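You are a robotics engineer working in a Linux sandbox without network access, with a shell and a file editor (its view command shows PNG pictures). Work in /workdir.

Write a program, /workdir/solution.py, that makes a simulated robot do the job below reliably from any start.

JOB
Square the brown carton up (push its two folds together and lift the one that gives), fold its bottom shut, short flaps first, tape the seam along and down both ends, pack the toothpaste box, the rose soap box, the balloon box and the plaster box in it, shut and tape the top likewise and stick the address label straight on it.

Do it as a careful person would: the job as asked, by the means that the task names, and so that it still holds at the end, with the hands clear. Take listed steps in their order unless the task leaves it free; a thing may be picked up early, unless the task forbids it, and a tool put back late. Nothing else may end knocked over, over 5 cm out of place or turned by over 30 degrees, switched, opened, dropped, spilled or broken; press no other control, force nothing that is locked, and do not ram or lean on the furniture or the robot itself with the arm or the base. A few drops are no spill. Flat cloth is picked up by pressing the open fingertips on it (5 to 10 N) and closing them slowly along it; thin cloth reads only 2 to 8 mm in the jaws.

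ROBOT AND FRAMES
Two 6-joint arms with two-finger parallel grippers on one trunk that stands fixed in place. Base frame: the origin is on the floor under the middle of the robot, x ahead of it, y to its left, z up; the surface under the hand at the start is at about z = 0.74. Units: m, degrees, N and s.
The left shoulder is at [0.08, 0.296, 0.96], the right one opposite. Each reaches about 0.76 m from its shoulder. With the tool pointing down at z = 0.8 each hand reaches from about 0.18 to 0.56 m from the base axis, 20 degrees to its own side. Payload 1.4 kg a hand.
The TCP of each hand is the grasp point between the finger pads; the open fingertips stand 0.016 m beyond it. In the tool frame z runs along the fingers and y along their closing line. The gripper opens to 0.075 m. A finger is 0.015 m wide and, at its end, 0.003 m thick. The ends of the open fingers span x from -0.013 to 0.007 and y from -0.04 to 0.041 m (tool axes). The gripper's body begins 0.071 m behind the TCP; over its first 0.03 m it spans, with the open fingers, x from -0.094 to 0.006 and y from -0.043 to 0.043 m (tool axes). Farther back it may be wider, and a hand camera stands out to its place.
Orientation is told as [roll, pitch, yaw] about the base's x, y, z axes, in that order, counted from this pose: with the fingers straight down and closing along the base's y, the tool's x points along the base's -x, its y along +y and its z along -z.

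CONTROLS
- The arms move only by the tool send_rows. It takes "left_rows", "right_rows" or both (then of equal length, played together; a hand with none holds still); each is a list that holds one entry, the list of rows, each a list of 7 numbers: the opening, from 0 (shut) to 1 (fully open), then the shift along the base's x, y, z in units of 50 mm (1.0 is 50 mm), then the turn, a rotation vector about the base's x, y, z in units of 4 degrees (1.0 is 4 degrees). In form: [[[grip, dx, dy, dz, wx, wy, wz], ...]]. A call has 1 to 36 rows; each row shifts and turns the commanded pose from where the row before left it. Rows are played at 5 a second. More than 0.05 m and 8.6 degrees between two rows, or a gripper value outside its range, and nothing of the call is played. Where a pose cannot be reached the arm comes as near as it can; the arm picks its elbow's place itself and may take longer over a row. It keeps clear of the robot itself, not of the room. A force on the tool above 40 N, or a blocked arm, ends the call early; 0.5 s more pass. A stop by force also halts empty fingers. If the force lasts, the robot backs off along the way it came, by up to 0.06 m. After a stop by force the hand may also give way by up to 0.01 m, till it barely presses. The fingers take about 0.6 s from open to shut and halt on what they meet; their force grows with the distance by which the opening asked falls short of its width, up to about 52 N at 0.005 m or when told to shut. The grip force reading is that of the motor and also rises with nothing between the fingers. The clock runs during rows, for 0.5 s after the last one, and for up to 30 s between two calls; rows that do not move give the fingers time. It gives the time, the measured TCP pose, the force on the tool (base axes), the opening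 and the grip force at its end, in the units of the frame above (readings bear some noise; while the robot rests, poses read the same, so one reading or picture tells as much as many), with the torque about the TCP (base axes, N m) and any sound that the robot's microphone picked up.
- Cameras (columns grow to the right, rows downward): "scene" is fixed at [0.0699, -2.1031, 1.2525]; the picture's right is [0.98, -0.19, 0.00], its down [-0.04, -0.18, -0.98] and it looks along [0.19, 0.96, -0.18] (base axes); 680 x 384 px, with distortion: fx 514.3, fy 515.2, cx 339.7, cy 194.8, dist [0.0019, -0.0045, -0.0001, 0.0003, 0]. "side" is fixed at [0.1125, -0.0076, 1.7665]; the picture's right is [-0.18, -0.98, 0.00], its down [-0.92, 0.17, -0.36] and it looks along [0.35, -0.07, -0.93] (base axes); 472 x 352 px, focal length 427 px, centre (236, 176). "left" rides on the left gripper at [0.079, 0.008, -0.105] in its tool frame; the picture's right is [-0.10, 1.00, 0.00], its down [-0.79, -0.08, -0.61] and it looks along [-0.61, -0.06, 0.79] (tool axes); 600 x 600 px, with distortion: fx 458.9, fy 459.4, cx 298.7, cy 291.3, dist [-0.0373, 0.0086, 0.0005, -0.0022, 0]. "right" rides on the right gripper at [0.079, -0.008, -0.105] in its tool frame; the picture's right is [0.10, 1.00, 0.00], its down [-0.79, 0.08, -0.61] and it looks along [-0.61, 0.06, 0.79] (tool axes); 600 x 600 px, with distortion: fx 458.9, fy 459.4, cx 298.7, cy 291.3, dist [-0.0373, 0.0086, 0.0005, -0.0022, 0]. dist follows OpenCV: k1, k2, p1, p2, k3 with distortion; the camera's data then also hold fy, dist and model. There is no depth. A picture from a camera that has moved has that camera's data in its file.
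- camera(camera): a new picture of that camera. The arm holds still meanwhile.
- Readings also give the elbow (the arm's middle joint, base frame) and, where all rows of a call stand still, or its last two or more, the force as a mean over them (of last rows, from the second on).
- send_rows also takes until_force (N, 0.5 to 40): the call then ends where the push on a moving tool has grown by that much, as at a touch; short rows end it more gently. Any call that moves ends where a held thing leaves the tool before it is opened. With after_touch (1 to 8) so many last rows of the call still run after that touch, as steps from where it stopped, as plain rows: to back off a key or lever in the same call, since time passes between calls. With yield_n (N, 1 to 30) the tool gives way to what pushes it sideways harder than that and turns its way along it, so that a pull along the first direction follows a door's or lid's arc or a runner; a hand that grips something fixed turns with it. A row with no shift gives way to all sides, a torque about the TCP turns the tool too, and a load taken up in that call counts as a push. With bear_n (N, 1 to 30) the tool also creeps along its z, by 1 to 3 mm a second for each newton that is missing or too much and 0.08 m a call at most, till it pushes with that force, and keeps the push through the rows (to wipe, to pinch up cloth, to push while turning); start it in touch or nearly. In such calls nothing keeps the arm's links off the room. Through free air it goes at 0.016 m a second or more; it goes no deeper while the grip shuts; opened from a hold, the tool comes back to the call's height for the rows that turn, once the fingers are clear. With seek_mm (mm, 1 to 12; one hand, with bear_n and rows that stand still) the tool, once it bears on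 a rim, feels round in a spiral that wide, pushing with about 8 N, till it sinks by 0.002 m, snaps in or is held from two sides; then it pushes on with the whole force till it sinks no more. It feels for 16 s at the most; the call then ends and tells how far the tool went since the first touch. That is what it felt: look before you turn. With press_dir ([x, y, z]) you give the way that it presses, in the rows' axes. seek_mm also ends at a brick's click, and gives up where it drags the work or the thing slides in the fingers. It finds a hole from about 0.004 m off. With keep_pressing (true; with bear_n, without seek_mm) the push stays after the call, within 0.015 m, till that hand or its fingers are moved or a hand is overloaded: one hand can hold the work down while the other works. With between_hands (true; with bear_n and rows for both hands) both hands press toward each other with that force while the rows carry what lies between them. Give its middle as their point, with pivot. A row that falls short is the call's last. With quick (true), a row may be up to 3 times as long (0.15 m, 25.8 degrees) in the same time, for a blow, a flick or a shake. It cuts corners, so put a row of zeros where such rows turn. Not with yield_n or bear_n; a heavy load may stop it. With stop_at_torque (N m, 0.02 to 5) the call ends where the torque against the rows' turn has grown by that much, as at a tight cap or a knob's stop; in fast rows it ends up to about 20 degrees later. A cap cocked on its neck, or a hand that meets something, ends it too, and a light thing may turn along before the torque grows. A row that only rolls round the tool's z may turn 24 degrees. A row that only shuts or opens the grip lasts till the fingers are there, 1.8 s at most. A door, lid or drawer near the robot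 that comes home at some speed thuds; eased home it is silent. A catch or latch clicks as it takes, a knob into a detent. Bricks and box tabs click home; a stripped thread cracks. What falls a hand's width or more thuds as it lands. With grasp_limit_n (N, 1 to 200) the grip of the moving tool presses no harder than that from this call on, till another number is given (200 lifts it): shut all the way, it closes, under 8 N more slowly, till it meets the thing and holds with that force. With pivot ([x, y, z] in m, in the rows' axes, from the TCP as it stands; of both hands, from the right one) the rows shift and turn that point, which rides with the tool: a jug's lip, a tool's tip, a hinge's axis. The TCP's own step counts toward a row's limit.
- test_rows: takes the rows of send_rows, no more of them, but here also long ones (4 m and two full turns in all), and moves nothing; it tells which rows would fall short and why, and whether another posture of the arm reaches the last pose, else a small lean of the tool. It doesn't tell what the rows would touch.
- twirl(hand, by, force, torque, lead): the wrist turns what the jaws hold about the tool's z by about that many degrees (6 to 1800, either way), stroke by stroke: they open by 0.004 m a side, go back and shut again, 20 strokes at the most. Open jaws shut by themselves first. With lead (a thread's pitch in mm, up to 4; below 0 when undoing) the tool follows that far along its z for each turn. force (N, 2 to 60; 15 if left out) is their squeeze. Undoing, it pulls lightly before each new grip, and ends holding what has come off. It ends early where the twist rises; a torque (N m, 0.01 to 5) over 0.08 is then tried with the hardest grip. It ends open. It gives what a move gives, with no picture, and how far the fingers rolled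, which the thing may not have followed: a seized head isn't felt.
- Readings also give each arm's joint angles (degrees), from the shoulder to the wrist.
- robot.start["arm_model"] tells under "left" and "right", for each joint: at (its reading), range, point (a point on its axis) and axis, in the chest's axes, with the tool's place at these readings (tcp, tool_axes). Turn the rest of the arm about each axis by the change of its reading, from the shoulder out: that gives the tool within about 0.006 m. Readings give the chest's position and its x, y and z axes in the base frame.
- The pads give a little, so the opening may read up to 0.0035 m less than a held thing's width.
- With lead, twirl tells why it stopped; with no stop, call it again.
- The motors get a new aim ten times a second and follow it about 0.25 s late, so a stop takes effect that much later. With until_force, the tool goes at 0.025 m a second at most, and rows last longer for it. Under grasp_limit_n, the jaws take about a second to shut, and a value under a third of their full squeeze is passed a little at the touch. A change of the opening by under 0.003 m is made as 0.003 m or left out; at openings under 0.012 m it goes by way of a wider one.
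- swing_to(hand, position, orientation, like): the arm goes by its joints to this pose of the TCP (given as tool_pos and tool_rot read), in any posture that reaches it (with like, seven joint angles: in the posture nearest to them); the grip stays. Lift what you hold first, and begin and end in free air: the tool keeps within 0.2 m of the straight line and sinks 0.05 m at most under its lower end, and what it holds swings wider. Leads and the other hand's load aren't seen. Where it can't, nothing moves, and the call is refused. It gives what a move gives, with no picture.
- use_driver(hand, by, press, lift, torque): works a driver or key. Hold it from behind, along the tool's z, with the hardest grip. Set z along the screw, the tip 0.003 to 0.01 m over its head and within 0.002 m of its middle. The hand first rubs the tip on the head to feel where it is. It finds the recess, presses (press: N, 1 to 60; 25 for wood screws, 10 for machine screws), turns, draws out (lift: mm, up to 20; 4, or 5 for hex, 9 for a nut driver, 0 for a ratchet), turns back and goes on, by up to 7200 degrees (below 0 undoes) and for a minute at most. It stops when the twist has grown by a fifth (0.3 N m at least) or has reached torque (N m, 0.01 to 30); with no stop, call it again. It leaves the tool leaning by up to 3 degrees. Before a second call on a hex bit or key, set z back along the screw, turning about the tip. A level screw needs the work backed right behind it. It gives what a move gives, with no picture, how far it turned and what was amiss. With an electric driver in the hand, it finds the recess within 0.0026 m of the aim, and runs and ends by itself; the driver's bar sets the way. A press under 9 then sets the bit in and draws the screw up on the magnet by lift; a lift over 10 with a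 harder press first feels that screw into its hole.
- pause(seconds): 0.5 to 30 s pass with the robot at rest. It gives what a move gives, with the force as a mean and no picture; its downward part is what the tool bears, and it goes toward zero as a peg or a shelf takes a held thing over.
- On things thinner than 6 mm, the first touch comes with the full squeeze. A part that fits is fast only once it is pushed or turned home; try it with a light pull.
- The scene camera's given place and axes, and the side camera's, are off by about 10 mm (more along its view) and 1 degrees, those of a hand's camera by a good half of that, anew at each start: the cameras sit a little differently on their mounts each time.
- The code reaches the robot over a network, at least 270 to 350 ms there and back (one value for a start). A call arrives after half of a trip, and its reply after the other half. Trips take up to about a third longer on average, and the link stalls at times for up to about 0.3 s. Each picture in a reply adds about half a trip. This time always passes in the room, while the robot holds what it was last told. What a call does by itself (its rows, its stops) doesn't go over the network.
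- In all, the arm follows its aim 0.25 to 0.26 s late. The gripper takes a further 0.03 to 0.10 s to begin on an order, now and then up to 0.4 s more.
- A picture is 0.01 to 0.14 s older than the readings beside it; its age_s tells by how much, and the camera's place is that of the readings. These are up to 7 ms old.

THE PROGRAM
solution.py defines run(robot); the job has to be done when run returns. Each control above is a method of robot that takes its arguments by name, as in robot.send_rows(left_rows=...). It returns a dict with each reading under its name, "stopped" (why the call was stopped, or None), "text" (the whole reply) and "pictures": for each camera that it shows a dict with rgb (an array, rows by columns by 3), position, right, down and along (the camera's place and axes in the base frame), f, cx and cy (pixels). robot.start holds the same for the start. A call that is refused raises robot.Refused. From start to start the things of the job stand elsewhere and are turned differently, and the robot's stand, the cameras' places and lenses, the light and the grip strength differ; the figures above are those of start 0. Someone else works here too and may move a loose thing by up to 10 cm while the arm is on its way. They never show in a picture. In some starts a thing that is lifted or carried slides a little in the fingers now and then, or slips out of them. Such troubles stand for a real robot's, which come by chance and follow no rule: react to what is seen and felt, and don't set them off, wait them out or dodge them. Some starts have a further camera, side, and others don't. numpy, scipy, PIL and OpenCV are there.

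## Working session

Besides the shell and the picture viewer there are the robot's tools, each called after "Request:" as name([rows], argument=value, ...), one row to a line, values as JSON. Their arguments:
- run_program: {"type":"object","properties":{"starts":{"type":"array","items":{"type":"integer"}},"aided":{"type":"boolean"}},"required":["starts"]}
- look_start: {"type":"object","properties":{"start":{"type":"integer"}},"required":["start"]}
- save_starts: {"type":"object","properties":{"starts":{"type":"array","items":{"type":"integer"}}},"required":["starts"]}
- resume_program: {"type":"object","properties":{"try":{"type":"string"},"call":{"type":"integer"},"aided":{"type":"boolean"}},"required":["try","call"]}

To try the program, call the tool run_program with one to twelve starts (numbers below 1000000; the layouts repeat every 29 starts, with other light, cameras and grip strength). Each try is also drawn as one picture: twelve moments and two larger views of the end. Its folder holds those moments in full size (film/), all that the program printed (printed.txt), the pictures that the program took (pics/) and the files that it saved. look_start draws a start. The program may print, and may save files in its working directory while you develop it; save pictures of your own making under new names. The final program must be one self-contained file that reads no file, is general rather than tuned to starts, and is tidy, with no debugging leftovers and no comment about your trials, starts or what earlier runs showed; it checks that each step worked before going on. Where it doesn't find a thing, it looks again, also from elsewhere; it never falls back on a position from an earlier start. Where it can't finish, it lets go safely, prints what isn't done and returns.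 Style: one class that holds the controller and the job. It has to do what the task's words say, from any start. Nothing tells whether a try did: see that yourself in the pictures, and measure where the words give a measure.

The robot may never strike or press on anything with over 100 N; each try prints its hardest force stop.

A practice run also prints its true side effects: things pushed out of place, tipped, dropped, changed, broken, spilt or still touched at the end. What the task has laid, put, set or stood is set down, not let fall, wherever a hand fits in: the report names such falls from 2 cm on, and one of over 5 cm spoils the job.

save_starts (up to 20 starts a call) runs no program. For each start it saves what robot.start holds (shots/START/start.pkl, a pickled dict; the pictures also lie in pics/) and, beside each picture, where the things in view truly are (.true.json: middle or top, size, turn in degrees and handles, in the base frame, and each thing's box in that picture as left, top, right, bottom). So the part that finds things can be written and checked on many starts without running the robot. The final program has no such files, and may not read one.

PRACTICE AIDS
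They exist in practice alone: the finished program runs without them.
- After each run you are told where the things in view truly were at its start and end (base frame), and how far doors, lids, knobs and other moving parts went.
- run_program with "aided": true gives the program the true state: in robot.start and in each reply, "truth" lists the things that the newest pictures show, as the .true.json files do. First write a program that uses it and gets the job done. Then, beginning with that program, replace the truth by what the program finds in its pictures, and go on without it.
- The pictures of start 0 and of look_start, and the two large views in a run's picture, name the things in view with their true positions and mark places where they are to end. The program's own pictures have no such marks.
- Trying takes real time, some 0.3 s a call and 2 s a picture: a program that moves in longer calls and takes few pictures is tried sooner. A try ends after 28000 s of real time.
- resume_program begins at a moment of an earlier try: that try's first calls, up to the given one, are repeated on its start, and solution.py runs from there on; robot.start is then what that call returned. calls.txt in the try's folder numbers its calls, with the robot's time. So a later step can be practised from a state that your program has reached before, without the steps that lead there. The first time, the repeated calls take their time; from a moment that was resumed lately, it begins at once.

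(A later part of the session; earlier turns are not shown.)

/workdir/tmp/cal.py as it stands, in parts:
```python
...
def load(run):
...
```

```bash
cd /workdir; for f in dev/st.py dev/e12.py dev/st4.py dev/g.py dev/t.py dev/tape.py; do echo "#### $f"; cat $f; done
```

```text
#### dev/st.py
def square(c,robot,top=141):
    c.pic('side')
    t=c.truth['brown carton inside']; u=hv(t['yaw']+180); v=np.cross(u,ez)
    O=np.array(t['top'])+0.045*v; O[2]=0.74
    P=lambda U,V,Z: O+U*u+V*v+Z*ez
    yaw=t['yaw']+90
    def tip(h,p,R,F=0,D=0):
        a,b=loaded(h,p-0.016*R[:,2],R,F*u*(1 if h=='right' else -1)-D*ez,p); return a,b,0
    def zt(h): p,R=c.pose(h); return (p+0.016*R[:,2])[2]-0.74
    RL=lambda r: about(v,-r)@rot(0,-15,yaw); RR=lambda r: about(v,r)@rot(0,-15,yaw)
    rl,rr=20,2
    c.swing(left=tip('left',P(0.135,-0.01,0.10),RL(rl)),right=tip('right',P(-0.305,-0.01,0.10),RR(rr)))
    c.go(left=tip('left',P(0.135,-0.01,0.015),RL(rl)),right=tip('right',P(-0.305,-0.01,0.015),RR(rr)))
    c.go(left=tip('left',P(0.135,-0.01,-0.01),RL(rl)),until_force=5,v=0.003); zl=zt('left')
    c.go(right=tip('right',P(-0.305,-0.01,-0.01),RR(rr)),until_force=5,v=0.003); zr=zt('right'); print(zl,zr)
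    c.go(left=tip('left',P(0.126,-0.01,zl),RL(rl),0,0),right=tip('right',P(-0.296,-0.01,zr),RR(rr),0,0),v=0.01)
    def fold(th,sh,F,D=0):
        r=np.radians(th); a=np.interp(th,[0,85,108],[12,18,42]); d=np.interp(th,[0,45,108,150],[.008,.015,.015,.004])
        return tip('right',P(-0.123-0.17*np.cos(r)-.0035*np.sin(r)-sh-d*np.sin(np.radians(a)),-0.01,zr+.002+0.17*np.sin(r)-d*np.cos(np.radians(a))),RR(14-a),F,D)
    for F in (8,18):
        c.go(left=tip('left',P(0.123,-0.01,zl),RL(rl),F,4),right=tip('right',P(-0.293,-0.01,zr),RR(rr),F,0),v=0.008,w=3,tag=f'F{F}')
    for th,F in ((6,18),(12,16),(20,13),(30,9),(45,6),(60,4),(72,3)):
        c.go(left=tip('left',P(0.123,-0.01,zl),RL(rl),F,3),right=fold(th,0,F,F*np.sin(np.radians(th))*.4),v=0.008,w=3,tag=f'th{th}'); c.tr('right wall','inside')
    lean=lambda th,sh,roll: tip('left',P(0.126-sh-.03/np.tan(np.radians(th)),-0.01,zl+.03),RL(roll),2)
    c.go(left=lean(72,0,rl),v=.005); c.tr('right wall','inside')
    for th,sh,roll in ((75,.05,22),(85,.1,32),(95,.13,40),(108,.14,48)):
        c.go(left=lean(th,sh,roll),right=fold(th,sh,2,1),v=0.008,w=3,tag=f'th{th}'); c.tr('right wall','inside')
    c.pic('side')
    c.go(left=[tip('left',P(0.05,-0.01,zl+0.07),RL(48)),tip('left',P(0.16,-0.01,0.15),RL(20))]); c.tr('right wall','inside')
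    for th in (120,132,top):
        c.go(right=fold(th,sh,0,2),v=0.008,w=3,tag=f'th{th}'); c.tr('right wall','inside')
    c.pic('side')
    c.go(right=[fold(th,sh,0) for th in (120,100,80)],v=0.01); c.tr('right wall','inside')
    c.go(right=tip('right',P(-0.3,-0.01,0.23),RR(0))); c.pic('side'); c.tr('right wall','inside')
SG={'left':1,'right':-1}
def squeeze(h,C,u,th,be,gap,F=0,lift=0):
    """hand pose with the open tips on the end wall; C = point between the hands"""
    f=np.cross(u,ez); t=np.radians(th); b=np.radians(be); e=f*np.cos(t)-ez*np.sin(t); out=u*SG[h]
    z=e*np.cos(b)-out*np.sin(b); R=frame(z,x=-e*np.sin(b)-out*np.cos(b)); p=C+out*(.1235+gap)+.005*R[:,0]*-1
    return (*loaded(h,p-0.016*z,R,-out*F+ez*lift,p),.72)
def both(f): return {h:f(h) for h in SG}
def turn(c,C0,u0,C1,u1,far,low,off=(.02,.025),F=13):
    """quarter turn: the near face comes up. C0, C1: wall centre before and after; far, low: extent of the carton"""
    f0=np.cross(u0,ez); f1=np.cross(u1,ez)
    def way(th,b0,b1):
        out=[]
        for k,lift in [(0,0),(0,.015)]+[(k,.02) for k in (.1,.2,.35,.5,.65,.8,.9)]+[(1,.008),(1,0)]:
            u=unit(u0+(u1-u0)*k); f=np.cross(u,ez); co,si=np.cos(k*np.pi/2),np.sin(k*np.pi/2)
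            p=C0+(C1-C0)*k; p[2]=.74+far*si+low*co+lift
            out.append((p-off[0]*(f*co-ez*si)+off[1]*(ez*co+f*si),u,th+90*k,b0+(b1-b0)*k))
        return out
    m,th,b0,b1=max((min(ik(h,*squeeze(h,*w,g,f)[:2])[1] for h in SG for w,g,f in [(w,0,F) for w in W]+[(W[0],.025,0),(W[-1],.02,0)])-.05*(b0+b1),th,b0,b1) for th in range(8,33,4) for b0 in (35,50) for b1 in (35,50) for W in [way(th,b0,b1)])
    print('turn',m+.05*(b0+b1),th,b0,b1); W=way(th,b0,b1)
    c.swing(**both(lambda h: squeeze(h,W[0][0]+.08*ez,*W[0][1:],.04)))
    c.go(**both(lambda h: squeeze(h,*W[0],.025)))
    c.go(**both(lambda h: [squeeze(h,*W[0],0),squeeze(h,*W[0],0,F)]),v=.008); c.tr('right wall','left wall')
    c.go(**both(lambda h: [squeeze(h,*w,0,F,.5) for w in W[1:6]]),v=.015,w=5); c.pic('side'); c.tr('right wall','left wall','inside')
    c.go(**both(lambda h: [squeeze(h,*w,0,F,.5) for w in W[6:-1]]),v=.015,w=5); c.pic('side'); c.tr('right wall','left wall','inside')
    c.go(**both(lambda h: squeeze(h,*W[-1],0,F)),v=.004); c.tr('right wall','left wall','inside')
    c.go(**both(lambda h: [squeeze(h,*W[-1],0),squeeze(h,*W[-1],.02)]),v=.008)
    c.go(**both(lambda h: squeeze(h,W[-1][0]+.08*ez,u1,th+65,b1,.06))); c.pic('side'); c.tr('carton')
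#### dev/e12.py
def tipup(c,E0,yaw0,E1,yaw1,L,psi=30,th0=20,grip=15):
    def hand(E,yaw,ph,th,d=.06):
        u=level(yaw); f=np.cross(u,Z)
        a=f*cos(ph)-Z*sin(ph); n=Z*cos(ph)+f*sin(ph); e=f*cos(th)-Z*sin(th)
        return aimed(E-L*a+.174*n-d*e,e*cos(psi)+u*sin(psi),y=-np.cross(e,u))
    T=hand(E0,yaw0,0,th0); T[:3,3]=hand(E0,yaw0,0,0)[:3,3]; back=pose(-.05*np.cross(level(yaw0),Z)+.01*Z)@T
    c.swing(right=(pose(.08*Z)@back,1)); c.move(right=[back,T],speed=.015); print(c.at('right'),mm(T[:3,3]))
    c.set_jaws('right',0,grasp_limit_n=grip); c.pic('side'); print('pinch',c.at('right'),c.brief('flap','wall'))
    def at(ph):
        k=np.clip((ph-5)/45,0,1); return hand(E0+(E1-E0)*k,yaw0+(yaw1-yaw0)*k,ph,min(85,max(th0,ph+20)))
    for a in ((5,10,20,30),(40,50),(60,70),(80,90)):
        c.move(right=[at(ph) for ph in a],speed=.015,spin=5); c.pic('side'); print(a[-1],c.at('right'),c.truth['brown carton right wall']['axis'],c.brief('flap','right wall'))
    c.set_jaws('right',.5); c.move(right=at(90)@pose(-.07*Z)); c.pic('side'); print(c.brief('carton'))
def run(robot):
    c=Dev(robot); C,u=c.walls(); C[2]=.74
    tipup(c,C+.135*np.cross(u,Z),bearing(u),np.array([.42-.088,-.05,.74]),90,.186)
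#### dev/st4.py
def both(f): return {h:f(h) for h in HANDS}
def close(c,C,u):
    f=np.cross(u,Z)
    def rep(t,*cs): c.pic('side',*cs); print(t,c.at('left'),c.at('right'),c.brief('bottom flap','inside'))
    def flap(out,half,high,al,r):
        d=Z*cos(al)-out*sin(al); n=out*cos(al)+Z*sin(al)
        return C+half*out+high*Z+r*d,d,n
    def S(h,al,lam=None,lift=0,F=4):
        out=u*HANDS[h]; p,d,n=flap(out,.1215,.047,al,np.interp(al,[-25,0,90],[.065,.06,.052])); lam=lam or np.interp(al,[0,60,90,135],[45,42,36,28]); p=p+.005*n+.03*f+lift*Z
        T=aimed(p,-Z*cos(lam)-out*sin(lam)+.3*f,x=out)@pose(-TIP*Z)
        return c.pushing(h,T,-n*np.interp(al,[-5,10],[0,F]))
    w=level(np.clip(102,bearing(u)-12,bearing(u)+12))
    def B(e,z,lam=37):
        p=C+e*w+(.049+z)*Z-.008*f; return turn(w,-10,p)@aimed(p,w*sin(lam)-Z*cos(lam),x=w)@pose(-TIP*Z)
    c.swing(**both(lambda h: (S(h,-25,lift=.06),0)))
    c.move(**both(lambda h: [S(h,a) for a in (-20,0,20,40,60,80,100,115,130)]),speed=.012,spin=5); rep('shorts')
    c.move(left=[S('left',115,F=2),S('left',102,50,F=2)],right=[S('right',115,F=2),S('right',102,F=1),S('right',75,F=0),S('right',45,F=0),pose(-.03*u+.07*Z)@S('right',45,F=0)],speed=.012)
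    c.swing(right=B(-.04,.13)); rep('turned')
    c.move(right=[B(.03,.09),B(.046,.06)]); c.move(right=[B(.046,.03),B(.052,-.012)],speed=.01); rep('bridge')
    SL=lambda al,lift: S('left',al,50,lift,0)
    def pinch(al,r=.055,e=.086,lam=62,back=0,F=0):
        p,d,n=flap(f,.0865,.051,al,r); p=p+e*u
        T=aimed(p,-d*cos(lam)-u*sin(lam),x=u)@pose(-(TIP+back)*Z)
        return c.pushing('left',T,-F*Z-.3*F*f)
    c.move(left=[SL(85,.02),pose(.08*u+.04*Z)@SL(85,.02),(pinch(0,back=.07),.65),pinch(0)],speed=.02); rep('fork')
    c.set_jaws('left',0,grasp_limit_n=20)
    c.move(left=[pinch(0,F=6),pinch(15,F=8),pinch(32,F=7),pinch(47,F=7)],speed=.008,spin=4); rep('lean')
    def R(al,r=.07,e=.06,lift=0,F=None):
        p,d,n=flap(-f,.0865,.051,al,r); p=p+.004*n+e*u+lift*Z
        T=aimed(p,-Z*cos(33)+w*sin(33)+.3*f,x=w)@pose(-TIP*Z)
        return c.pushing('right',T,-n*(np.interp(al,[-5,10,90],[0,.3,.42])/r if F is None else F))
    def L(al,roll,gap,r=.06,e=.086,F=None,lam=58,back=0):
        p,d,n=flap(f,.0865,.051,al,r); p=p+.003*n+e*u
        up=Z*cos(roll)-f*sin(roll); side=f*cos(roll)+Z*sin(roll)
        T=aimed(p-gap/2*side,-up*cos(lam)-u*sin(lam),x=u)@pose(-TIP*Z)
        return c.pushing('left',T,-n*(.45/r if F is None else F)-back*f),gap/.075
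    c.move(right=[B(.035,.02),B(-.03,.115),R(-22,e=0,lift=.05),R(-22,e=.04),R(-3,e=.05)],speed=.02); rep('out')
    c.move(left=[L(49,42,.012),L(53,20,.025),L(58,5,.032)],right=R(5),speed=.008,spin=4); rep('far1')
    c.move(left=[L(58,5,.032,back=1)]*3+[L(58,5,.032)],right=[R(20),R(35),R(50,e=.05),R(65,.065,.03),R(78,.06,.01),R(90,.055,-.01,F=10)],speed=.008); rep('near')
    c.move(left=[L(65,0,.045),L(80,0,.056),L(90,0,.056,F=16)],speed=.008,spin=4); rep('far')
    c.move(right=R(90,.055,-.08,lift=.08,F=0)); rep('held')
def shift(c,C,u,C1,yaw1):
    def hand(C,u,back=0):
        f=np.cross(u,Z); return aimed(C-.0865*f+.10*Z-.02*u,-Z*cos(30)+u*sin(30),x=-u)@pose(-(TIP+back)*Z)
    c.swing(right=(hand(C,u,.08),.8)); c.move(right=hand(C,u),speed=.015); c.set_jaws('right',0,grasp_limit_n=15)
    C1=np.r_[C1,C[2]]; u1=level(yaw1)
    c.move(right=[hand(C+k*(C1-C),unit(u+k*(u1-u))) for k in (.33,.67,1)],speed=.012,spin=3); c.set_jaws('right',.6); c.move(right=hand(C1,u1,.08))
#### dev/g.py
def look(c,h,target,d,dist,offs=(12,22,32)):
    d=unit(d); base=aimed(target-dist*d,d,x=unit(np.cross(d,[.1,.9,.3])))
    return max((base@turn(Z,r)@turn(Y,o)@pose(-np.array([.079,.008*HANDS[h],-.105])) for r in range(0,360,15) for o in offs),key=lambda T:c.margin(h,T))
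def grasp(tilt,flip,xg=-.05):
    z=-Z*cos(tilt)+X*sin(tilt); return aimed([xg,-.0175,-.024],z,x=X if flip else -X)@pose(-TIP*Z)
ROLLER=np.array([.1415,-.0505,0])
def gun(C,T,e,dz,g):
    t=level(T); return aimed(C+e*t+dz*Z,np.cross(Z,t),x=-Z*cos(g)+t*sin(g))@pose(-ROLLER)
def gunpose(c,G):
    for cam in ('side','right','scene'):
        c.pic(cam)
        if 'blue tape gun' in c.fresh: break
    else: print('gun not seen'); return G
    t=c.truth['blue tape gun']; return pose(t['centre'])@turn(Z,t['yaw'])
def fetch(c):
    G=gunpose(c,pose([.484,-.441,.769])@turn(Z,10)); H=grasp(30,0,-.055); up=lambda z,T: pose(z*Z)@T
    c.swing(right=(up(.12,G@H),.7)); c.move(right=[up(.03,G@H),G@H],speed=.012); c.set_jaws('right',0,grasp_limit_n=200)
    G2=pose([.44,-.45,.769])@turn(Z,82)
    c.move(right=[up(.06,G@H),up(.06,G2@H)],speed=.02,spin=6); c.move(right=up(.002,G2@H),speed=.008); c.set_jaws('right',.7); c.move(right=up(.1,G2@H))
    G=gunpose(c,G2); H=grasp(0,1)
    c.swing(right=up(.09,G@H)); c.move(right=[up(.03,G@H),G@H],speed=.012); c.set_jaws('right',0)
    c.move(right=up(.15,G@H),speed=.015); c.pic('side'); print(c.brief('gun'),mm(up(.15,G)[:3,3]))
#### dev/t.py
def tp(c,C,u):
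    H=grasp(0,1); c.load['right']=(4.7,apply(inverse(H),[.02,0,0])); T=bearing(u); f=np.cross(u,Z)
    def G(e,dz,g,F=(0,0),s=0):
        P=gun(C+s*f,T,e,dz,g); return c.pushing('right',P@H,F[0]*u-F[1]*Z,apply(P,ROLLER))
    def rep(tag,*cs):
        P=c.tool('right')@inverse(H); r=apply(P,ROLLER)-C; c.pic('side',*cs)
        print(tag,'e,f,z',mm([r@u,r@f,r[2]]),'g',round(np.degrees(np.arctan2(P[:3,0]@u,-P[2,0]))),np.round(c.force('right')).astype(int),c.brief('inside','front bottom','back bottom'),*[n for n in c.fresh if 'tape' in n and 'gun' not in n])
        return r@u,r[2]
    return G,rep,f
def hold(c,C,u,e,z=0,F=0,lam=40,gap=.07):
    return c.pushing('left',aimed(C+e*u+z*Z,-Z*cos(lam)-u*sin(lam),x=u)@pose(-TIP*Z),-F*Z),gap/.075
GUNB=np.array([[.044,.0105,0,.057],[.1415,-.0505,.015,.016],[.1415,-.0505,-.015,.016],[.105,-.03,0,.03]]+[[x,-.0175,0,.022] for x in (-.14,-.11,-.08,-.05,-.02)])
def cross_hold(c,C,u,z=0,F=0,e=.02,lam=35,az=-30,ro=90):
    f=np.cross(u,Z); d=u*cos(az)+f*sin(az)
    return c.pushing('left',aimed(C+e*u+z*Z,-Z*cos(lam)-d*sin(lam),x=d)@turn(Z,ro)@pose(-TIP*Z),-F*Z),.5
def gun_true(c,P):
    t=c.truth['blue tape gun']; v=np.array(t['handles'][0])-t['centre']
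    def res(w):
        R=Rotation.from_rotvec(w).as_matrix()@P[:3,:3]; x=R[:,0]
        return np.r_[(R@[-.0934,-.0175,0]-v)/.0006,(np.degrees(np.arccos(R[2,2]))-t.get('tilt',0))/.3,wrap(bearing(x)-t['yaw'])/(.3/max(np.hypot(*x[:2]),.02)),w*3]
    w=least_squares(res,np.zeros(3)).x; return pose(t['centre'],Rotation.from_rotvec(w).as_matrix()@P[:3,:3])
def tp2(c,C,u):
    H=grasp(0,1); c.load['right']=(4.7,apply(inverse(H),[.02,0,0])); T=bearing(u); f=np.cross(u,Z)
    def G(e,dz,g,F=(0,0),s=0,roll=0,yaw=0):
        P=gun(C+s*f,T,e,dz,g); r=apply(P,ROLLER); P=turn(Z,yaw,r)@turn(u,roll,r)@P; return c.pushing('right',P@H,F[0]*u-F[1]*Z,r)
    def desc(P):
        r=apply(P,ROLLER)-C; a=-P[:3,2]
        return f"{mm([r@u,r@f,r[2]])} g{np.degrees(np.arctan2(P[:3,0]@u,-P[2,0])):.0f} ro{-np.degrees(np.arcsin(a[2])):.1f} ya{np.degrees(np.arcsin(a@u)):.1f}"
    def rep(tag,*cs):
        P=c.tool('right')@inverse(H); snd=re.findall('heard: (.*)',c.reading['text']); c.pic('side'); tr=desc(gun_true(c,P)) if 'blue tape gun' in c.fresh else ''
        if cs: c.pic(*cs)
        print(tag,'read',desc(P),'true',tr,'F',np.round(c.force('right')).astype(int),*snd,c.brief('inside'))
    return G,rep,f
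#### dev/tape.py
PARK=aimed([.42,.40,1.12],-Z*.8+X*.3-Y*.5,x=Y-X)
def tape(c,C,u,g0=-88,g1=-76,K=dict(e=.05,lam=50,az=-62,ro=-15)):
    H=grasp(0,1); c.load['right']=(4.7,apply(inverse(H),[.02,0,0])); T=bearing(u); f=np.cross(u,Z); B=np.array([u,f,Z])
    off=np.zeros(3); trim=np.zeros(3)
    read=lambda: B@(apply(c.tool('right')@inverse(H),ROLLER)-C)
    def G(e,z,g,F=(0,0)):
        p=np.array([e,0,z])-off+trim; P=gun(C+p[1]*f,T,p[0],p[2],g)
        return c.pushing('right',P@H,F[0]*u-F[1]*Z,apply(P,ROLLER))
    def true():
        c.pic('side'); Cn=np.array(c.truth['brown carton inside']['top']); Cn[2]=C[2]
        return B@(apply(gun_true(c,c.tool('right')@inverse(H)),ROLLER)-Cn)
    def fix(): off[1]=true()[1]-read()[1]
    def go(tag,*ws,speed=.007):
        c.move(right=[G(*w) for w in ws],speed=speed,spin=5); r=read()+off; trim[1]-=.7*r[1]
        snd=re.findall('heard: (.*)',c.reading['text']); print(tag,mm(r),mm(true()),np.round(c.force('right')).astype(int),*snd,c.brief('inside','back bottom')); return r
    c.swing(right=G(-.19,.04,3),pace=.7); c.move(right=G(-.15,.04,3)); fix()
    go('air',(-.17,.02,3),(-.16,-.05,3),speed=.02)
    r=go('press',(-.1355,-.05,3),(-.1355,-.05,3,(7,0))); off[0]=-.1355-r[0]
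    go('up',(-.1355,-.02,3,(7,0)),(-.1355,.005,3,(7,0)))
    go('hover',(-.13,.03,0),(-.112,.028,-3)); fix()
    r=go('land',(-.112,.012,-3),(-.112,.012,-3,(0,8))); off[2]=.012-r[2]
    go('roll',(-.07,.012,-3,(1,9)))
    go('firm',(-.07,.012,-3,(0,15)))
    c.move(left=[hold(c,C,u,-.03,0,0),hold(c,C,u,.02,.03,0),hold(c,C,u,.25,.05,0,50)],speed=.02); c.swing(left=PARK)
    go('roll',(-.035,.012,-20,(1,14))); go('roll',(.0,.012,-40,(1,10))); fix()
    go('roll',(.045,.012,-55,(1,8))); go('roll',(.09,.012,-68,(1,8))); fix()
    r=go('roll',(.10,.012,-68,(1,8))); off[2]+=.012-r[2]
    go('drop',(.125,.012,-68,(1,7)),(.145,.012,-68,(1,6)))
    go('hang',(.15,-.008,g0))
    c.swing(left=cross_hold(c,C,u,.10,**K)); c.move(left=[cross_hold(c,C,u,.02,**K),cross_hold(c,C,u,0,5,**K),cross_hold(c,C,u,0,25,**K)],speed=.012); print(c.at('left'))
    fix(); go('near',(.143,-.008,g0))
    go('press',(.1355,-.008,g0),(.1355,-.008,g0,(-7,0)))
    go('down',(.1355,-.055,g1,(-7,0)))
    go('off',(.16,-.055,g1))
    c.move(left=[cross_hold(c,C,u,0,0,**K),cross_hold(c,C,u,.10,**K)]); c.swing(left=PARK)
    go('away',(.19,.0,-60),(.19,.10,-45),speed=.03); go('away',(-.3,.15,-20),speed=.03)
```

```bash
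cd /workdir; for f in dev/flip.py dev/pack.py dev/lab.py dev/e34.py dev/e35.py dev/e32.py dev/e36.py dev/cam.py dev/off.py tmp/cal.py; do echo "#### $f"; cat $f; done
```

```text
#### dev/flip.py
def frame(C,T,ph=0,tilt=0): return pose(C)@turn(Z,T-90)@turn(X,tilt)@turn(Y,ph)
def flipway(C,T,C1,T1,sg=1,tilt=7):
    C1=np.r_[C1[:2],.7925]; W=[(C,T,0,0),(C+.02*Z,T,0,0)]
    for k in np.linspace(0,1,13):
        p=C+(C1-C)*k; p[2]=np.interp(180*k,[0,30,90,150,180],[.915,.94,.935,.90,.86]); W.append((p,T+(T1-T)*k,sg*180*k,tilt))
    return W+[(C1+.025*Z,T1,sg*180,0),(C1,T1,sg*180,0)]
def crank(w,ro,gap=0,tilt=7):
    K=frame(*w); T=K@aimed([0,.1235+gap,-.018],-Y,x=X)@turn(Z,ro)@pose(-TIP*Z)
    return turn(level(w[1]-90),tilt-w[3],apply(T,TIP*Z)+.03*Z)@T
def pivot(w,be,dn,ro,gap=0):
    K=frame(*w); u=level(w[1]); f=np.cross(u,Z); z=(f*cos(be)+u*sin(be))*cos(dn)-Z*sin(dn)
    return aimed(apply(K,[0,-.1235-gap,-.018]),z,x=-f)@turn(Z,ro)@pose(-TIP*Z)
def flip(c,C,u,C1,T1,sg=1,ro=0,be=50,dn=10,F=15):
    W=flipway(C,bearing(u),C1,T1,sg); extra=0
    def at(w,gap=0,F=0,up=0):
        n=frame(*w)[:3,1]; U=pose(up*Z)
        return dict(left=(c.pushing('left',U@crank(w,ro,gap),-F*n+(F>0)*.5*Z),.9),right=(c.pushing('right',U@pivot(w,be,dn,0,gap),F*n+(F>0)*.5*Z),0))
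    def many(L): return {h:[a[h] for a in L] for h in HANDS}
    def rep(t,*cs): c.pic('side',*cs); print(t,c.at('left'),c.at('right'),np.round(c.reading['left_wrist_torque'],2),c.truth['brown carton right wall'].get('axis'),c.brief('inside','right wall'))
    c.swing(**at(W[0],.05,0,.12)); c.move(**at(W[0],.03)); c.move(**many([at(W[0]),at(W[0],0,F)]),speed=.006); rep('squeeze','scene')
    for i in range(2):
        got=(c.force('left')-c.force('right'))@u/2
        if abs(got-F)<2.5: break
        extra-=(F-got)/1500; c.move(**at(W[0],extra,F),speed=.004); rep('more')
    c.move(**many([at(K,extra,F) for K in W[1:3]]),speed=.01,spin=5); rep('up','scene')
    for a,b in ((3,6),(6,9),(9,12),(12,15)):
        c.move(**many([at(K,extra,F) for K in W[a:b]]),speed=.015,spin=6); rep('ph%.0f'%W[b-1][2],'scene')
    c.move(**at(W[-2],extra,F),speed=.01); rep('low')
    c.move(**at(W[-1],extra,F),speed=.004); rep('down')
    c.move(**many([at(W[-1],extra),at(W[-1],.025)]),speed=.008); c.move(**at(W[-1],.06,0,.15)); rep('off','scene'); print(c.brief('carton'))
def putgun(c,G):
    H=grasp(0,1); up=lambda z: c.pushing('right',pose(z*Z)@G@H)
    c.swing(right=up(.2),pace=.7); c.move(right=up(.03),speed=.02); c.move(right=up(.0),speed=.006); print(c.at('right'))
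    c.load['right']=(0,np.zeros(3)); c.move(right=up(0)); c.set_jaws('right',.7); c.move(right=up(.1)); c.pic('side'); print(c.brief('gun'))
#### dev/pack.py
SIZES={'toothpaste box':(.135,.038,.032),'rose soap box':(.082,.054,.03),'balloon box':(.072,.048,.036),'plaster box':(.078,.05,.026)}
SPOTS={'toothpaste box':('left',.034,-.005,0),'rose soap box':('left',-.024,.046,0),'balloon box':('left',-.022,-.05,0),'plaster box':('right',0,0,.034)}
def open_boxes(K):
    return [(K@pose((x*.0845,0,.043)),(.007,.247,.19)) for x in (-1,1)]+[(K@pose((0,y*.1195,.043)),(.176,.007,.186)) for y in (-1,1)]
def boxpose(c,n):
    t=c.truth[n]; return pose(t['centre'])@turn(Z,t['yaw'])
def obstacles(c,skip=()):
    L=c.truth['address label']; o=[(pose([.05,0,.8]),(.2,.8,.18)),(pose(L['centre'])@turn(Z,L['yaw'])@pose((0,.0265,-.038)),(.12,.118,.075)),(pose(L['centre'])@turn(Z,L['yaw']),(.076,.114,.002))]
    return o+[(boxpose(c,n),SIZES[n]) for n in SIZES if n not in skip]
def plan_pack(c,n,K,done,verbose=True):
    h,v,e,z=SPOTS[n]; l,w,t=SIZES[n]; B=boxpose(c,n); op=(w+.009)/.075; walls=open_boxes(K); obs=obstacles(c,done+[n])+walls
    def grip(al,off): return turn(Y,al,(off,0,t/2-.019))@aimed((off,0,t/2-.019),-Z,x=X)@pose(-TIP*Z)
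    res=[]
    for al in range(-25,46,5):
        for off in (-.018,0,.018):
            H=grip(al,off); picks=[B@turn(Z,r)@H for r in (0,180)]
            pk=max((min(c.margin(h,P,pose(.06*Z)@P)/1000,clearance(c.body(h,P,min(1,op+.2))[2:],obs)),i) for i,P in enumerate(picks))
            if pk[0]<-.005: continue
            for ro in (0,7,14):
                for nod in (-20,-10,0,10,20):
                    ro_=-ro*np.sign(v); S=K@pose((v,e,-.044+z+t/2+w/2*sin(ro)+l/2*sin(abs(nod))))@turn(Y,ro_)@turn(Z,90*HANDS[h])@turn(Y,nod)
                    P=S@H; m=c.margin(h,P,pose(.15*Z)@P)
                    if m<0: continue
                    cl=clearance(c.body(h,P,op)[2:],walls)
                    res.append((min(pk[0]+.004,m/500,cl,.012)-.0002*abs(nod)-.0001*ro-.1*abs(off),pk[0],m,cl,al,off,ro,nod,picks[pk[1]],P))
    r=max(res,key=lambda r:r[0])
    if verbose: print(n,'pick %.0f reach %.0f cl %.0f'%(r[1]*1000,r[2],r[3]*1000),r[4:8])
    return h,r[-2],r[-1],op
def pack(c,C,u):
    K=frame(C,bearing(u)); done=[]
    for n in SIZES:
        h,A,P,op=plan_pack(c,n,K,done); up=lambda z,T: pose(z*Z)@T; hi=lambda T: up(.975-apply(T,TIP*Z)[2],T)
        c.swing(**{h:(hi(A),min(1,op+.25))}); c.move(**{h:up(.04,A)}); c.move(**{h:A},speed=.012); c.set_jaws(h,0,grasp_limit_n=9); w=c.width(h)
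        c.move(**{h:hi(A)}); c.swing(**{h:hi(P)}); c.pic('side',h); f0=c.force(h)
        c.move(**{h:up(.03,P)},speed=.015); c.move(**{h:up(.003,P)},speed=.008); c.pic('side'); print(n,'%.0f'%(w*1000),c.at(h),mm(apply(P,TIP*Z)),np.round(f0),c.brief(n,'inside'))
        c.set_jaws(h,op); c.move(**{h:hi(P)},speed=.02); c.swing(**{h:pose((.33,.3*HANDS[h],1.02),np.diag([-1,1,-1]))}); c.pic('side'); print('   ',c.brief(n,'inside')); done.append(n)
#### dev/lab.py
def nip(p,a,tilt,sg=1,back=0):
    z=a*cos(tilt)-Z*sin(tilt); return aimed(p,z,x=sg*np.cross(Z,a))@pose(-(TIP+back)*Z)
def lrep(c,tag,*cs):
    c.pic('side',*cs); t=c.truth['address label']; print(tag,c.at('left'),mm(t['centre']),t['yaw'],t['tilt'],t['size'],t['foot_top_z'],re.findall('heard: (.*)',c.reading['text']))
#### dev/e34.py
def run(robot):
    c=Dev(robot); L=np.array([.535,.24,.815]); a=level(0); p=L-.043*a
    c.swing(left=(nip(p+.06*Z,a,30,1,.05),.35),right=look(c,'right',L-.03*X,[0,1,-.15],.33))
    c.move(left=[nip(p-.04*a,a,30),nip(p,a,30)],speed=.01); lrep(c,'at','left','right')
    c.set_jaws('left',0,grasp_limit_n=15); lrep(c,'shut','left','right')
    for d,z in ((0,.015),(0,.035),(0,.06),(.0,.10),(0,.15)):
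        c.move(left=nip(p+d*a+z*Z,a,30),speed=.008); lrep(c,'up%d'%(z*1000),'right')
    c.pic('left')
#### dev/e35.py
def run(robot):
    c=Dev(robot); C=np.array([.463,-.112,.845]); u=level(103); f=np.cross(u,Z); S=C-.038*f
    def Lh(ang,z=0,tilt=30): return nip(S-.057*u+.101*(u*cos(ang)+Z*sin(ang))+z*Z,-u,tilt)
    def R(e,z=0,F=0,v=0): return c.pushing('right',aimed(S+e*u+v*f+z*Z,-Z*cos(25)+u*sin(25),x=-u)@pose(-TIP*Z),-F*Z),0
    print(c.margin('left',Lh(42,.03),Lh(5)),c.margin('right',R(-.04)[0],R(.05)[0]))
    c.move(right=pose(.15*Z)@c.aim['right']); c.swing(right=R(-.15,.15)); c.swing(left=Lh(42,.04)); lrep(c,'hover','right')
    c.move(left=Lh(42,.0),speed=.008); lrep(c,'touch','right')
    c.move(left=[Lh(30),Lh(20)],speed=.008); lrep(c,'20','right')
    c.move(left=[Lh(10,tilt=32),Lh(6,tilt=33)],speed=.008); lrep(c,'6','right','scene')
    c.swing(right=R(-.045,.04)); c.move(right=[R(-.045),R(-.045,0,5)],speed=.008); lrep(c,'press '+c.at('right'),'right','scene')
    c.move(right=R(-.0,0,5),speed=.008); lrep(c,'wipe '+c.at('right'),'right','scene')
    c.set_jaws('left',.16); lrep(c,'open','right')
    c.move(left=pose(.035*u+.005*Z)@c.aim['left'],speed=.006); lrep(c,'back','right','scene')
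    c.move(left=pose(.08*u+.06*Z)@c.aim['left']); c.move(right=R(.052,0,5),speed=.008); lrep(c,'wipe '+c.at('right'),'right')
    c.move(right=[R(.052),R(.052,.08)]); c.swing(right=R(-.03,.17)); lrep(c,'end','right','scene'); print(c.brief('carton'))
#### dev/e32.py
def run(robot):
    c=Dev(robot)
    C,u=c.walls(); shift(c,C,u,(.465,-.11),100)
    C,u=c.walls(); print(mm(C),bearing(u)); close(c,C,u)
    G=gunpose(c,pose([.443,-.464,.769])@turn(Z,79)); H=grasp(0,1); up=lambda z,T: pose(z*Z)@T
    c.swing(right=(up(.09,G@H),.7)); c.move(right=[up(.03,G@H),G@H],speed=.012); c.set_jaws('right',0,grasp_limit_n=200)
    c.move(right=up(.2,G@H),speed=.015)
    C,u=c.walls(); C[2]=.845
    c.move(left=[hold(c,C,u,.10,.02,lam=55),hold(c,C,u,.10,.08,lam=45)],speed=.015); C,u=c.walls(); C[2]=.845; print(c.brief('top flap'))
    c.move(left=[hold(c,C,u,-.03,.08),hold(c,C,u,-.03,.05)]); c.move(left=[hold(c,C,u,-.03,.035,6),hold(c,C,u,-.03,0,15),hold(c,C,u,-.03,0,22)],speed=.008)
    C,u=c.walls(); C[2]=.845; print(mm(C),bearing(u),c.at('left'),c.brief('top flap'))
    tape(c,C,u,-80,-72,dict(e=.045,lam=35,az=-52,ro=0)); c.pic('side','scene')
#### dev/e36.py
def run(robot):
    c=Dev(robot); rng=np.random.default_rng(1); data=[]
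    c.pic('side'); pts=np.array([t['centre'] for n,t in c.truth.items() if 'centre' in t and t['centre'][0]<.72 and 'gun' not in n])
    boxes=[(pose([.05,0,.8]),(.2,.8,.18)),(pose([.5,0,.76]),(.7,1.6,.14)),(pose([.85,0,.85]),(.4,1.6,.34))]
    def balls(h,q): return c.body(h,c.chain(h,q)[0],1)[:-4]
    def ok(h,q):
        B=balls(h,q); return clearance(B,boxes)>.015 and (HANDS[h]*B[:,1]-B[:,3]).min()>.012
    def pick(h,q0):
        while True:
            q=np.array([rng.uniform(-25,60),rng.uniform(-15,70),rng.uniform(35,150),rng.uniform(-75,85),rng.uniform(20,160),rng.uniform(-110,110)])
            if not 85<q[1]+q[2]+q[3]<200: continue
            T=c.chain(h,q)[0]; p=apply(T,[.079,0,-.105]); d=T[:3,:3]@[-.61,0,.79]; v=pts-p; r=np.linalg.norm(v,axis=1)
            if ((v@d/r>cos(27))&(r<.55)).sum()>=4 and all(ok(h,q0+k*(q-q0)) for k in np.linspace(1,.1,8)): return q
    c.move(**{h:pose((.33,.3*HANDS[h],1.02),np.diag([-1,1,-1])) for h in HANDS})
    Q={h:c.joints(h,c.tool(h))[0] for h in HANDS}
    for i in range(26):
        Q={h:pick(h,Q[h]) for h in HANDS}; c.swing(**{h:c.chain(h,Q[h])[0] for h in HANDS})
        for h in HANDS:
            rep=robot.camera(camera=h); p=rep['pictures'][h]
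            data.append(dict(h=h,cam={k:v for k,v in p.items() if k!='rgb'},truth=rep['truth'],reading={k:v for k,v in c.reading.items() if k.startswith(h)},goal=Q[h]))
    pickle.dump((robot.start['arm_model'],data),open('cal.pkl','wb'))
#### dev/cam.py
import json, numpy as np, cv2
from PIL import Image
def load(f):
    d=json.load(open(f.replace('.png','.json'))); d['rgb']=np.array(Image.open(f).convert('RGB')); return d
def proj(c,P):
    Q=(np.asarray(P,float)-c['position'])@np.array([c['right'],c['down'],c['along']]).T
    x=Q[...,0]/Q[...,2]; y=Q[...,1]/Q[...,2]; k1,k2,p1,p2,k3=c.get('dist',[0]*5); r=x*x+y*y; k=1+k1*r+k2*r*r+k3*r**3
    return np.stack([c['f']*(x*k+2*p1*x*y+p2*(r+2*x*x))+c['cx'],c.get('fy',c['f'])*(y*k+p1*(r+2*y*y)+2*p2*x*y)+c['cy']],-1)
def ray(c,uv):
    K=np.array([[c['f'],0,c['cx']],[0,c.get('fy',c['f']),c['cy']],[0,0,1]]); uv=np.array(uv,float)
    n=cv2.undistortPoints(uv.reshape(-1,1,2),K,np.array(c.get('dist',[0]*5),float)).reshape(-1,2)
    return (np.c_[n,np.ones(len(n))]@np.array([c['right'],c['down'],c['along']])).reshape(uv.shape[:-1]+(3,))
def onz(c,uv,z):
    d=ray(c,uv); p=np.array(c['position']); return p+d*((z-p[2])/d[...,2])[...,None]
def ortho(c,O,a,b,ra,rb,res,grid=0.01):
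    A,B=np.meshgrid(np.arange(ra[0],ra[1],res),np.arange(rb[0],rb[1],res))
    uv=proj(c,np.array(O)+A[...,None]*np.array(a)+B[...,None]*np.array(b)).astype(np.float32)
    im=cv2.remap(c['rgb'],uv[...,0],uv[...,1],cv2.INTER_CUBIC)
    if grid:
        o=im.copy()
        for v in np.arange(np.ceil(ra[0]/grid),ra[1]/grid):
            x=int(round((v*grid-ra[0])/res)); cv2.line(o,(x,0),(x,im.shape[0]),(255,0,0) if v%5==0 else (0,200,255),1)
        for v in np.arange(np.ceil(rb[0]/grid),rb[1]/grid):
            y=int(round((v*grid-rb[0])/res)); cv2.line(o,(0,y),(im.shape[1],y),(255,0,0) if v%5==0 else (0,200,255),1)
        im=cv2.addWeighted(im,.7,o,.3,0)
    return im
#### dev/off.py
import pickle,glob
class FakeRobot: start=pickle.load(open('/workdir/shots/3/start.pkl','rb'))
GUNB=np.array([[.044,.0105,0,.057],[.1415,-.0505,.015,.016],[.1415,-.0505,-.015,.016],[.105,-.03,0,.03]]+[[x,-.0175,0,.022] for x in (-.14,-.11,-.08,-.05,-.02)])
#### tmp/cal.py
exec(''.join(open(f).read() for f in ('src/p0.py','src/p1.py','dev/off.py')))
import sys; sys.path.insert(0,'dev'); from cam import proj
S=np.array(list(itertools.product((-.5,.5),repeat=3)))
def corners(t,yaw,dims):
    n=t['name']
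    if n.endswith(' box') or 'label' in n or n=='brown carton': return apply(pose(t['centre'])@turn(Z,t['yaw']),S*t['size'])
    if 'carton' in n and 'now' in t:
        long='front' in n or 'back' in n; sz=(dims[0 if long else 1] if 'flap' in n else dims[2 if long else 3],dims[4] if 'flap' in n else .101,.0035)
        return apply(pose(t['centre'])@turn(Z,yaw)@turn(Y,0 if long else (2 if 'left' in n else 2)),S*sz)
def load(run):
    am,data=pickle.load(open(f'runs/{run}/cal.pkl','rb')); out=[]
    for d in data:
        yaw=[t for t in d['truth'] if 'inside' in t['name']][0]['yaw'] if any('inside' in t['name'] for t in d['truth']) else yaw
        d['yaw']=yaw; d['T']=[t for t in d['truth'] if 'box' in t and corners(t,yaw,[1]*5) is not None]
        q=np.array(d['reading'][d['h']+'_joint angles']); d['q']=np.delete(q,2)
        R=Rotation.from_euler('xyz',d['reading'][d['h']+'_tool_rot'],degrees=True).as_matrix(); d['tool']=pose(d['reading'][d['h']+'_tool_pos'],R@np.diag([-1,1,-1]))
        c=d['cam']; d['K']=pose(c['position'],Rotation.from_matrix(np.array([c['right'],c['down'],c['along']]).T).as_matrix()); out.append(d)
    return am,out
DIMS=[.238,.164,.24,.17,.085]
def resid(d,K,dims=DIMS):
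    c=dict(d['cam'],position=K[:3,3],right=K[:3,0],down=K[:3,1],along=K[:3,2]); r=[]
    for t in d['T']:
        b=np.array(t['box'],float)
        if b.min()<0 or b.max()>599: continue
        uv=proj(c,corners(t,d['yaw'],dims)); r+=list(np.r_[uv.min(0),uv.max(0)]-b)
    return np.array(r)
def delta(p): return pose(p[:3]/1000,Rotation.from_rotvec(p[3:6],degrees=True).as_matrix())
if __name__=='__main__':
  am,D=load(sys.argv[1])
  for h in HANDS:
    for d in D:
        if d['h']!=h: continue
        M=inverse(d['tool'])@d['K']; n=len(resid(d,d['K']))
        e=step(Packer.chain(h,d['q'])[0],d['tool'])
        if n<16: continue
        f=least_squares(lambda p: resid(d,d['tool']@delta(p)@M),np.zeros(6),loss='soft_l1')
        print(h[0],np.round(d['q']).astype(int),n,'err',np.round(f.x[:3]),np.round(f.x[3:],1),'rms %.1f'%np.sqrt(np.mean(f.fun**2)),'| fk',np.round(e[0]*1000,1),np.round(np.linalg.norm(e[1]),1))
```

```bash
cd /workdir; cat mont.py; ls runs/062_start0/pics | head -5; ./mont.py 4 400 runs/062_start0/pics/00[2-9]_*.png; python3 -c "
import pickle
am,D=pickle.load(open('runs/062_start0/cal.pkl','rb'))
for t in D[0]['truth']: print(t)
print(D[0]['cam']); print(D[0]['reading'])
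"
```

```text
#!/usr/bin/env python3
# usage: mont.py cols size files...  (hand pictures are turned by 180 deg) -> tmp/m.png
import sys
from PIL import Image, ImageDraw
cols=int(sys.argv[1]); size=int(sys.argv[2]); fs=sys.argv[3:]
ims=[]
for f in fs:
    im=Image.open(f).convert('RGB')
    b=f.split('/')[-1]
    if ('_left' in b or '_right' in b) and im.size[0]==im.size[1]: im=im.rotate(180)
    k=size/im.size[0]; im=im.resize((size,int(im.size[1]*k)),Image.LANCZOS)
    ImageDraw.Draw(im).text((3,3),b,fill=(255,0,0)); ims.append(im)
rows=[ims[i:i+cols] for i in range(0,len(ims),cols)]
W=Image.new('RGB',(size*cols,sum(max(i.size[1] for i in r) for r in rows))); y=0
for r in rows:
    for j,im in enumerate(r): W.paste(im,(j*size,y))
    y+=max(i.size[1] for i in r)
W.save('/workdir/tmp/m.png')
000_left.json
000_left.png
000_right.json
000_right.png
000_scene.json
{'name': 'brown carton', 'centre': [0.502, 0.022, 0.742], 'size': [0.24, 0.101, 0.004], 'yaw': -89.0, 'tilt': 0, 'foot_top_z': [0.74, 0.743]}
{'name': 'toothpaste box', 'centre': [0.342, 0.232, 0.756], 'size': [0.135, 0.038, 0.032], 'yaw': -73.0, 'tilt': 0, 'foot_top_z': [0.74, 0.772]}
{'name': 'brown carton inside', 'top': [0.457, 0.021, 0.828], 'size': [0.228, 0.158], 'yaw': -89.0}
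{'name': 'rose soap box', 'centre': [0.446, 0.235, 0.755], 'size': [0.082, 0.054, 0.03], 'yaw': -101.0, 'tilt': 0, 'foot_top_z': [0.74, 0.77]}
{'name': 'balloon box', 'centre': [0.357, 0.373, 0.758], 'size': [0.072, 0.048, 0.036], 'yaw': -102.0, 'tilt': 0, 'foot_top_z': [0.74, 0.776]}
{'name': 'plaster box', 'centre': [0.464, -0.362, 0.753], 'size': [0.078, 0.05, 0.026], 'yaw': -76.0, 'tilt': 0, 'foot_top_z': [0.74, 0.766]}
{'name': 'address label', 'centre': [0.596, 0.236, 0.815], 'size': [0.076, 0.114, 0.0], 'yaw': -59.0, 'tilt': 0, 'foot_top_z': [0.814, 0.816]}
{'name': 'brown carton right bottom flap', 'centre': [0.416, -0.185, 0.745], 'handles': [[0.381, -0.158, 0.744]], 'moves': 'turns', 'axis': [-0.02, 1.0, -0.03], 'pivot': [0.46, -0.184, 0.745], 'now': -0.0, 'shut_open': [90.0, 0.0]}
{'name': 'blue tape gun', 'centre': [0.468, -0.483, 0.769], 'size': [0.307, 0.125, 0.058], 'yaw': -14.0, 'tilt': 0, 'foot_top_z': [0.74, 0.798], 'handles': [[0.373, -0.478, 0.769]]}
{'name': 'brown carton back bottom flap', 'centre': [0.412, -0.15, 0.752], 'handles': [[0.378, -0.19, 0.752]], 'moves': 'turns', 'axis': [0.02, -1.0, 0.0], 'pivot': [0.455, -0.149, 0.752], 'now': 0.0, 'shut_open': [90.0, 0.0]}
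{'name': 'brown carton back wall', 'centre': [0.505, -0.148, 0.752], 'moves': 'turns', 'axis': [-1.0, -0.02, 0.0], 'pivot': [0.508, -0.268, 0.75], 'now': 178.0, 'shut_open': [90.0, 0.0]}
{'name': 'brown carton right top flap', 'centre': [0.596, -0.181, 0.745], 'handles': [[0.631, -0.18, 0.745]], 'moves': 'turns', 'axis': [0.02, -1.0, 0.03], 'pivot': [0.553, -0.182, 0.745], 'now': -0.0, 'shut_open': [90.0, 0.0]}
{'name': 'brown carton back top flap', 'centre': [0.599, -0.146, 0.752], 'handles': [[0.634, -0.145, 0.752]], 'moves': 'turns', 'axis': [-0.02, 1.0, 0.0], 'pivot': [0.556, -0.147, 0.752], 'now': 0.0, 'shut_open': [90.0, 0.0]}
{'name': 'label feeder', 'centre': [0.619, 0.249, 0.777], 'size': [0.12, 0.118, 0.075], 'yaw': -59.0, 'tilt': 0, 'foot_top_z': [0.74, 0.815]}
{'name': 'brown carton front bottom flap', 'centre': [0.408, 0.02, 0.742], 'handles': [[0.372, 0.058, 0.742]], 'moves': 'turns', 'axis': [-0.02, 1.0, 0.0], 'pivot': [0.451, 0.021, 0.742], 'now': 0.0, 'shut_open': [90.0, 0.0]}
{'name': 'leaflet', 'centre': [0.783, -0.112, 0.873], 'size': [0.42, 0.193, 0.265], 'yaw': -81.0, 'tilt': 0, 'foot_top_z': [0.74, 1.005]}
{'position': array([0.387 , 0.4324, 1.1175]), 'right': array([ 0.8065, -0.2913,  0.5144]), 'down': array([-0.4281, -0.8879,  0.1683]), 'along': array([ 0.4077, -0.356 , -0.8409]), 'f': 458.9, 'cx': 298.7, 'cy': 291.3, 'fy': 459.4, 'dist': array([-0.0373,  0.0086,  0.0005, -0.0022,  0.    ]), 'model': 'radial', 'age_s': 0.035}
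{'left_tool_pos': [0.4409, 0.3867, 1.0068], 'left_tool_rot': [35.6, 19.2, -90.6], 'left_force': [1.3, -0.4, 0.5], 'left_wrist_torque': [-0.04, 0.03, 0.0], 'left_gripper_width': 0.0749, 'left_finger_force': 0.1, 'left_joint angles': [-0.4, -6.6, 0.0, 120.3, 28.9, 104.9, -102.3], 'left_elbow': [0.05, 0.2999, 1.2219], "left joints allow a turn about the tool's z of": [10.0, -230.0]}
```

View /workdir/tmp/m.png

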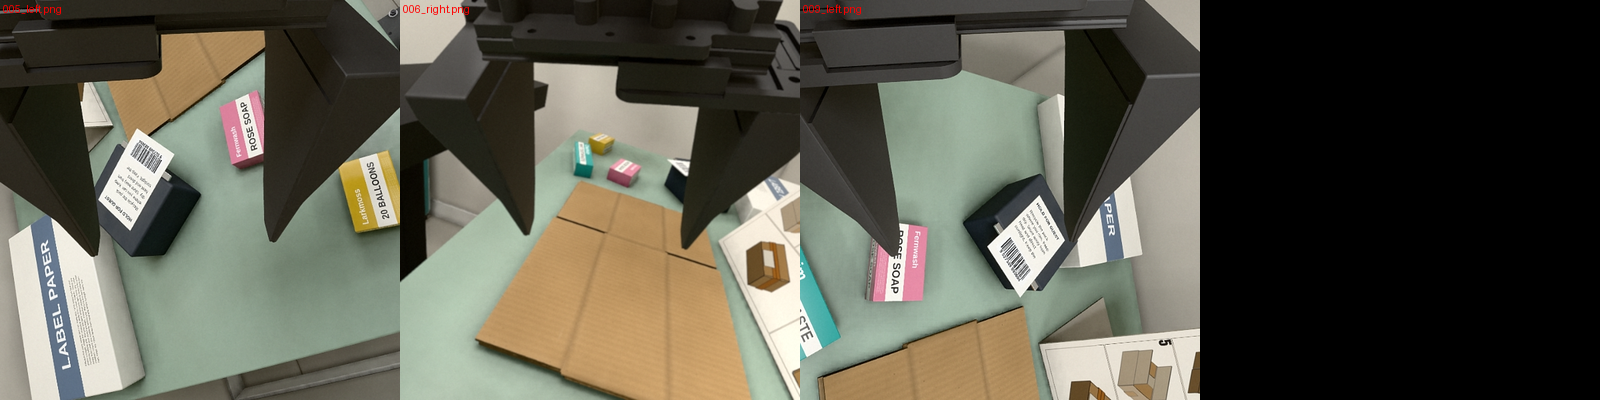

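```bash
cd /workdir; ls runs/062_start0/pics/*.png | sed -n 5,60p | tr '\n' ' ' | sed 's#runs/062_start0/pics/##g'; ./mont.py 4 400 $(ls runs/062_start0/pics/*_right.png | sed -n 3,14p)
```

```text
001_side.png 005_left.png 006_right.png 009_left.png 010_right.png 012_left.png 013_right.png 016_left.png 017_right.png 019_left.png 020_right.png 023_left.png 024_right.png 026_left.png 027_right.png 030_left.png 031_right.png 033_left.png 034_right.png 037_left.png 038_right.png 040_left.png 041_right.png 044_left.png 045_right.png 048_left.png 049_right.png 052_left.png 053_right.png 056_left.png 057_right.png 060_left.png 061_right.png 064_left.png 065_right.png 067_left.png 068_right.png 071_left.png 072_right.png 074_left.png 075_right.png 078_left.png 079_right.png 082_left.png 083_right.png 086_left.png 087_right.png 090_left.png 091_right.png 093_left.png 094_right.png 097_left.png 098_right.png 
```

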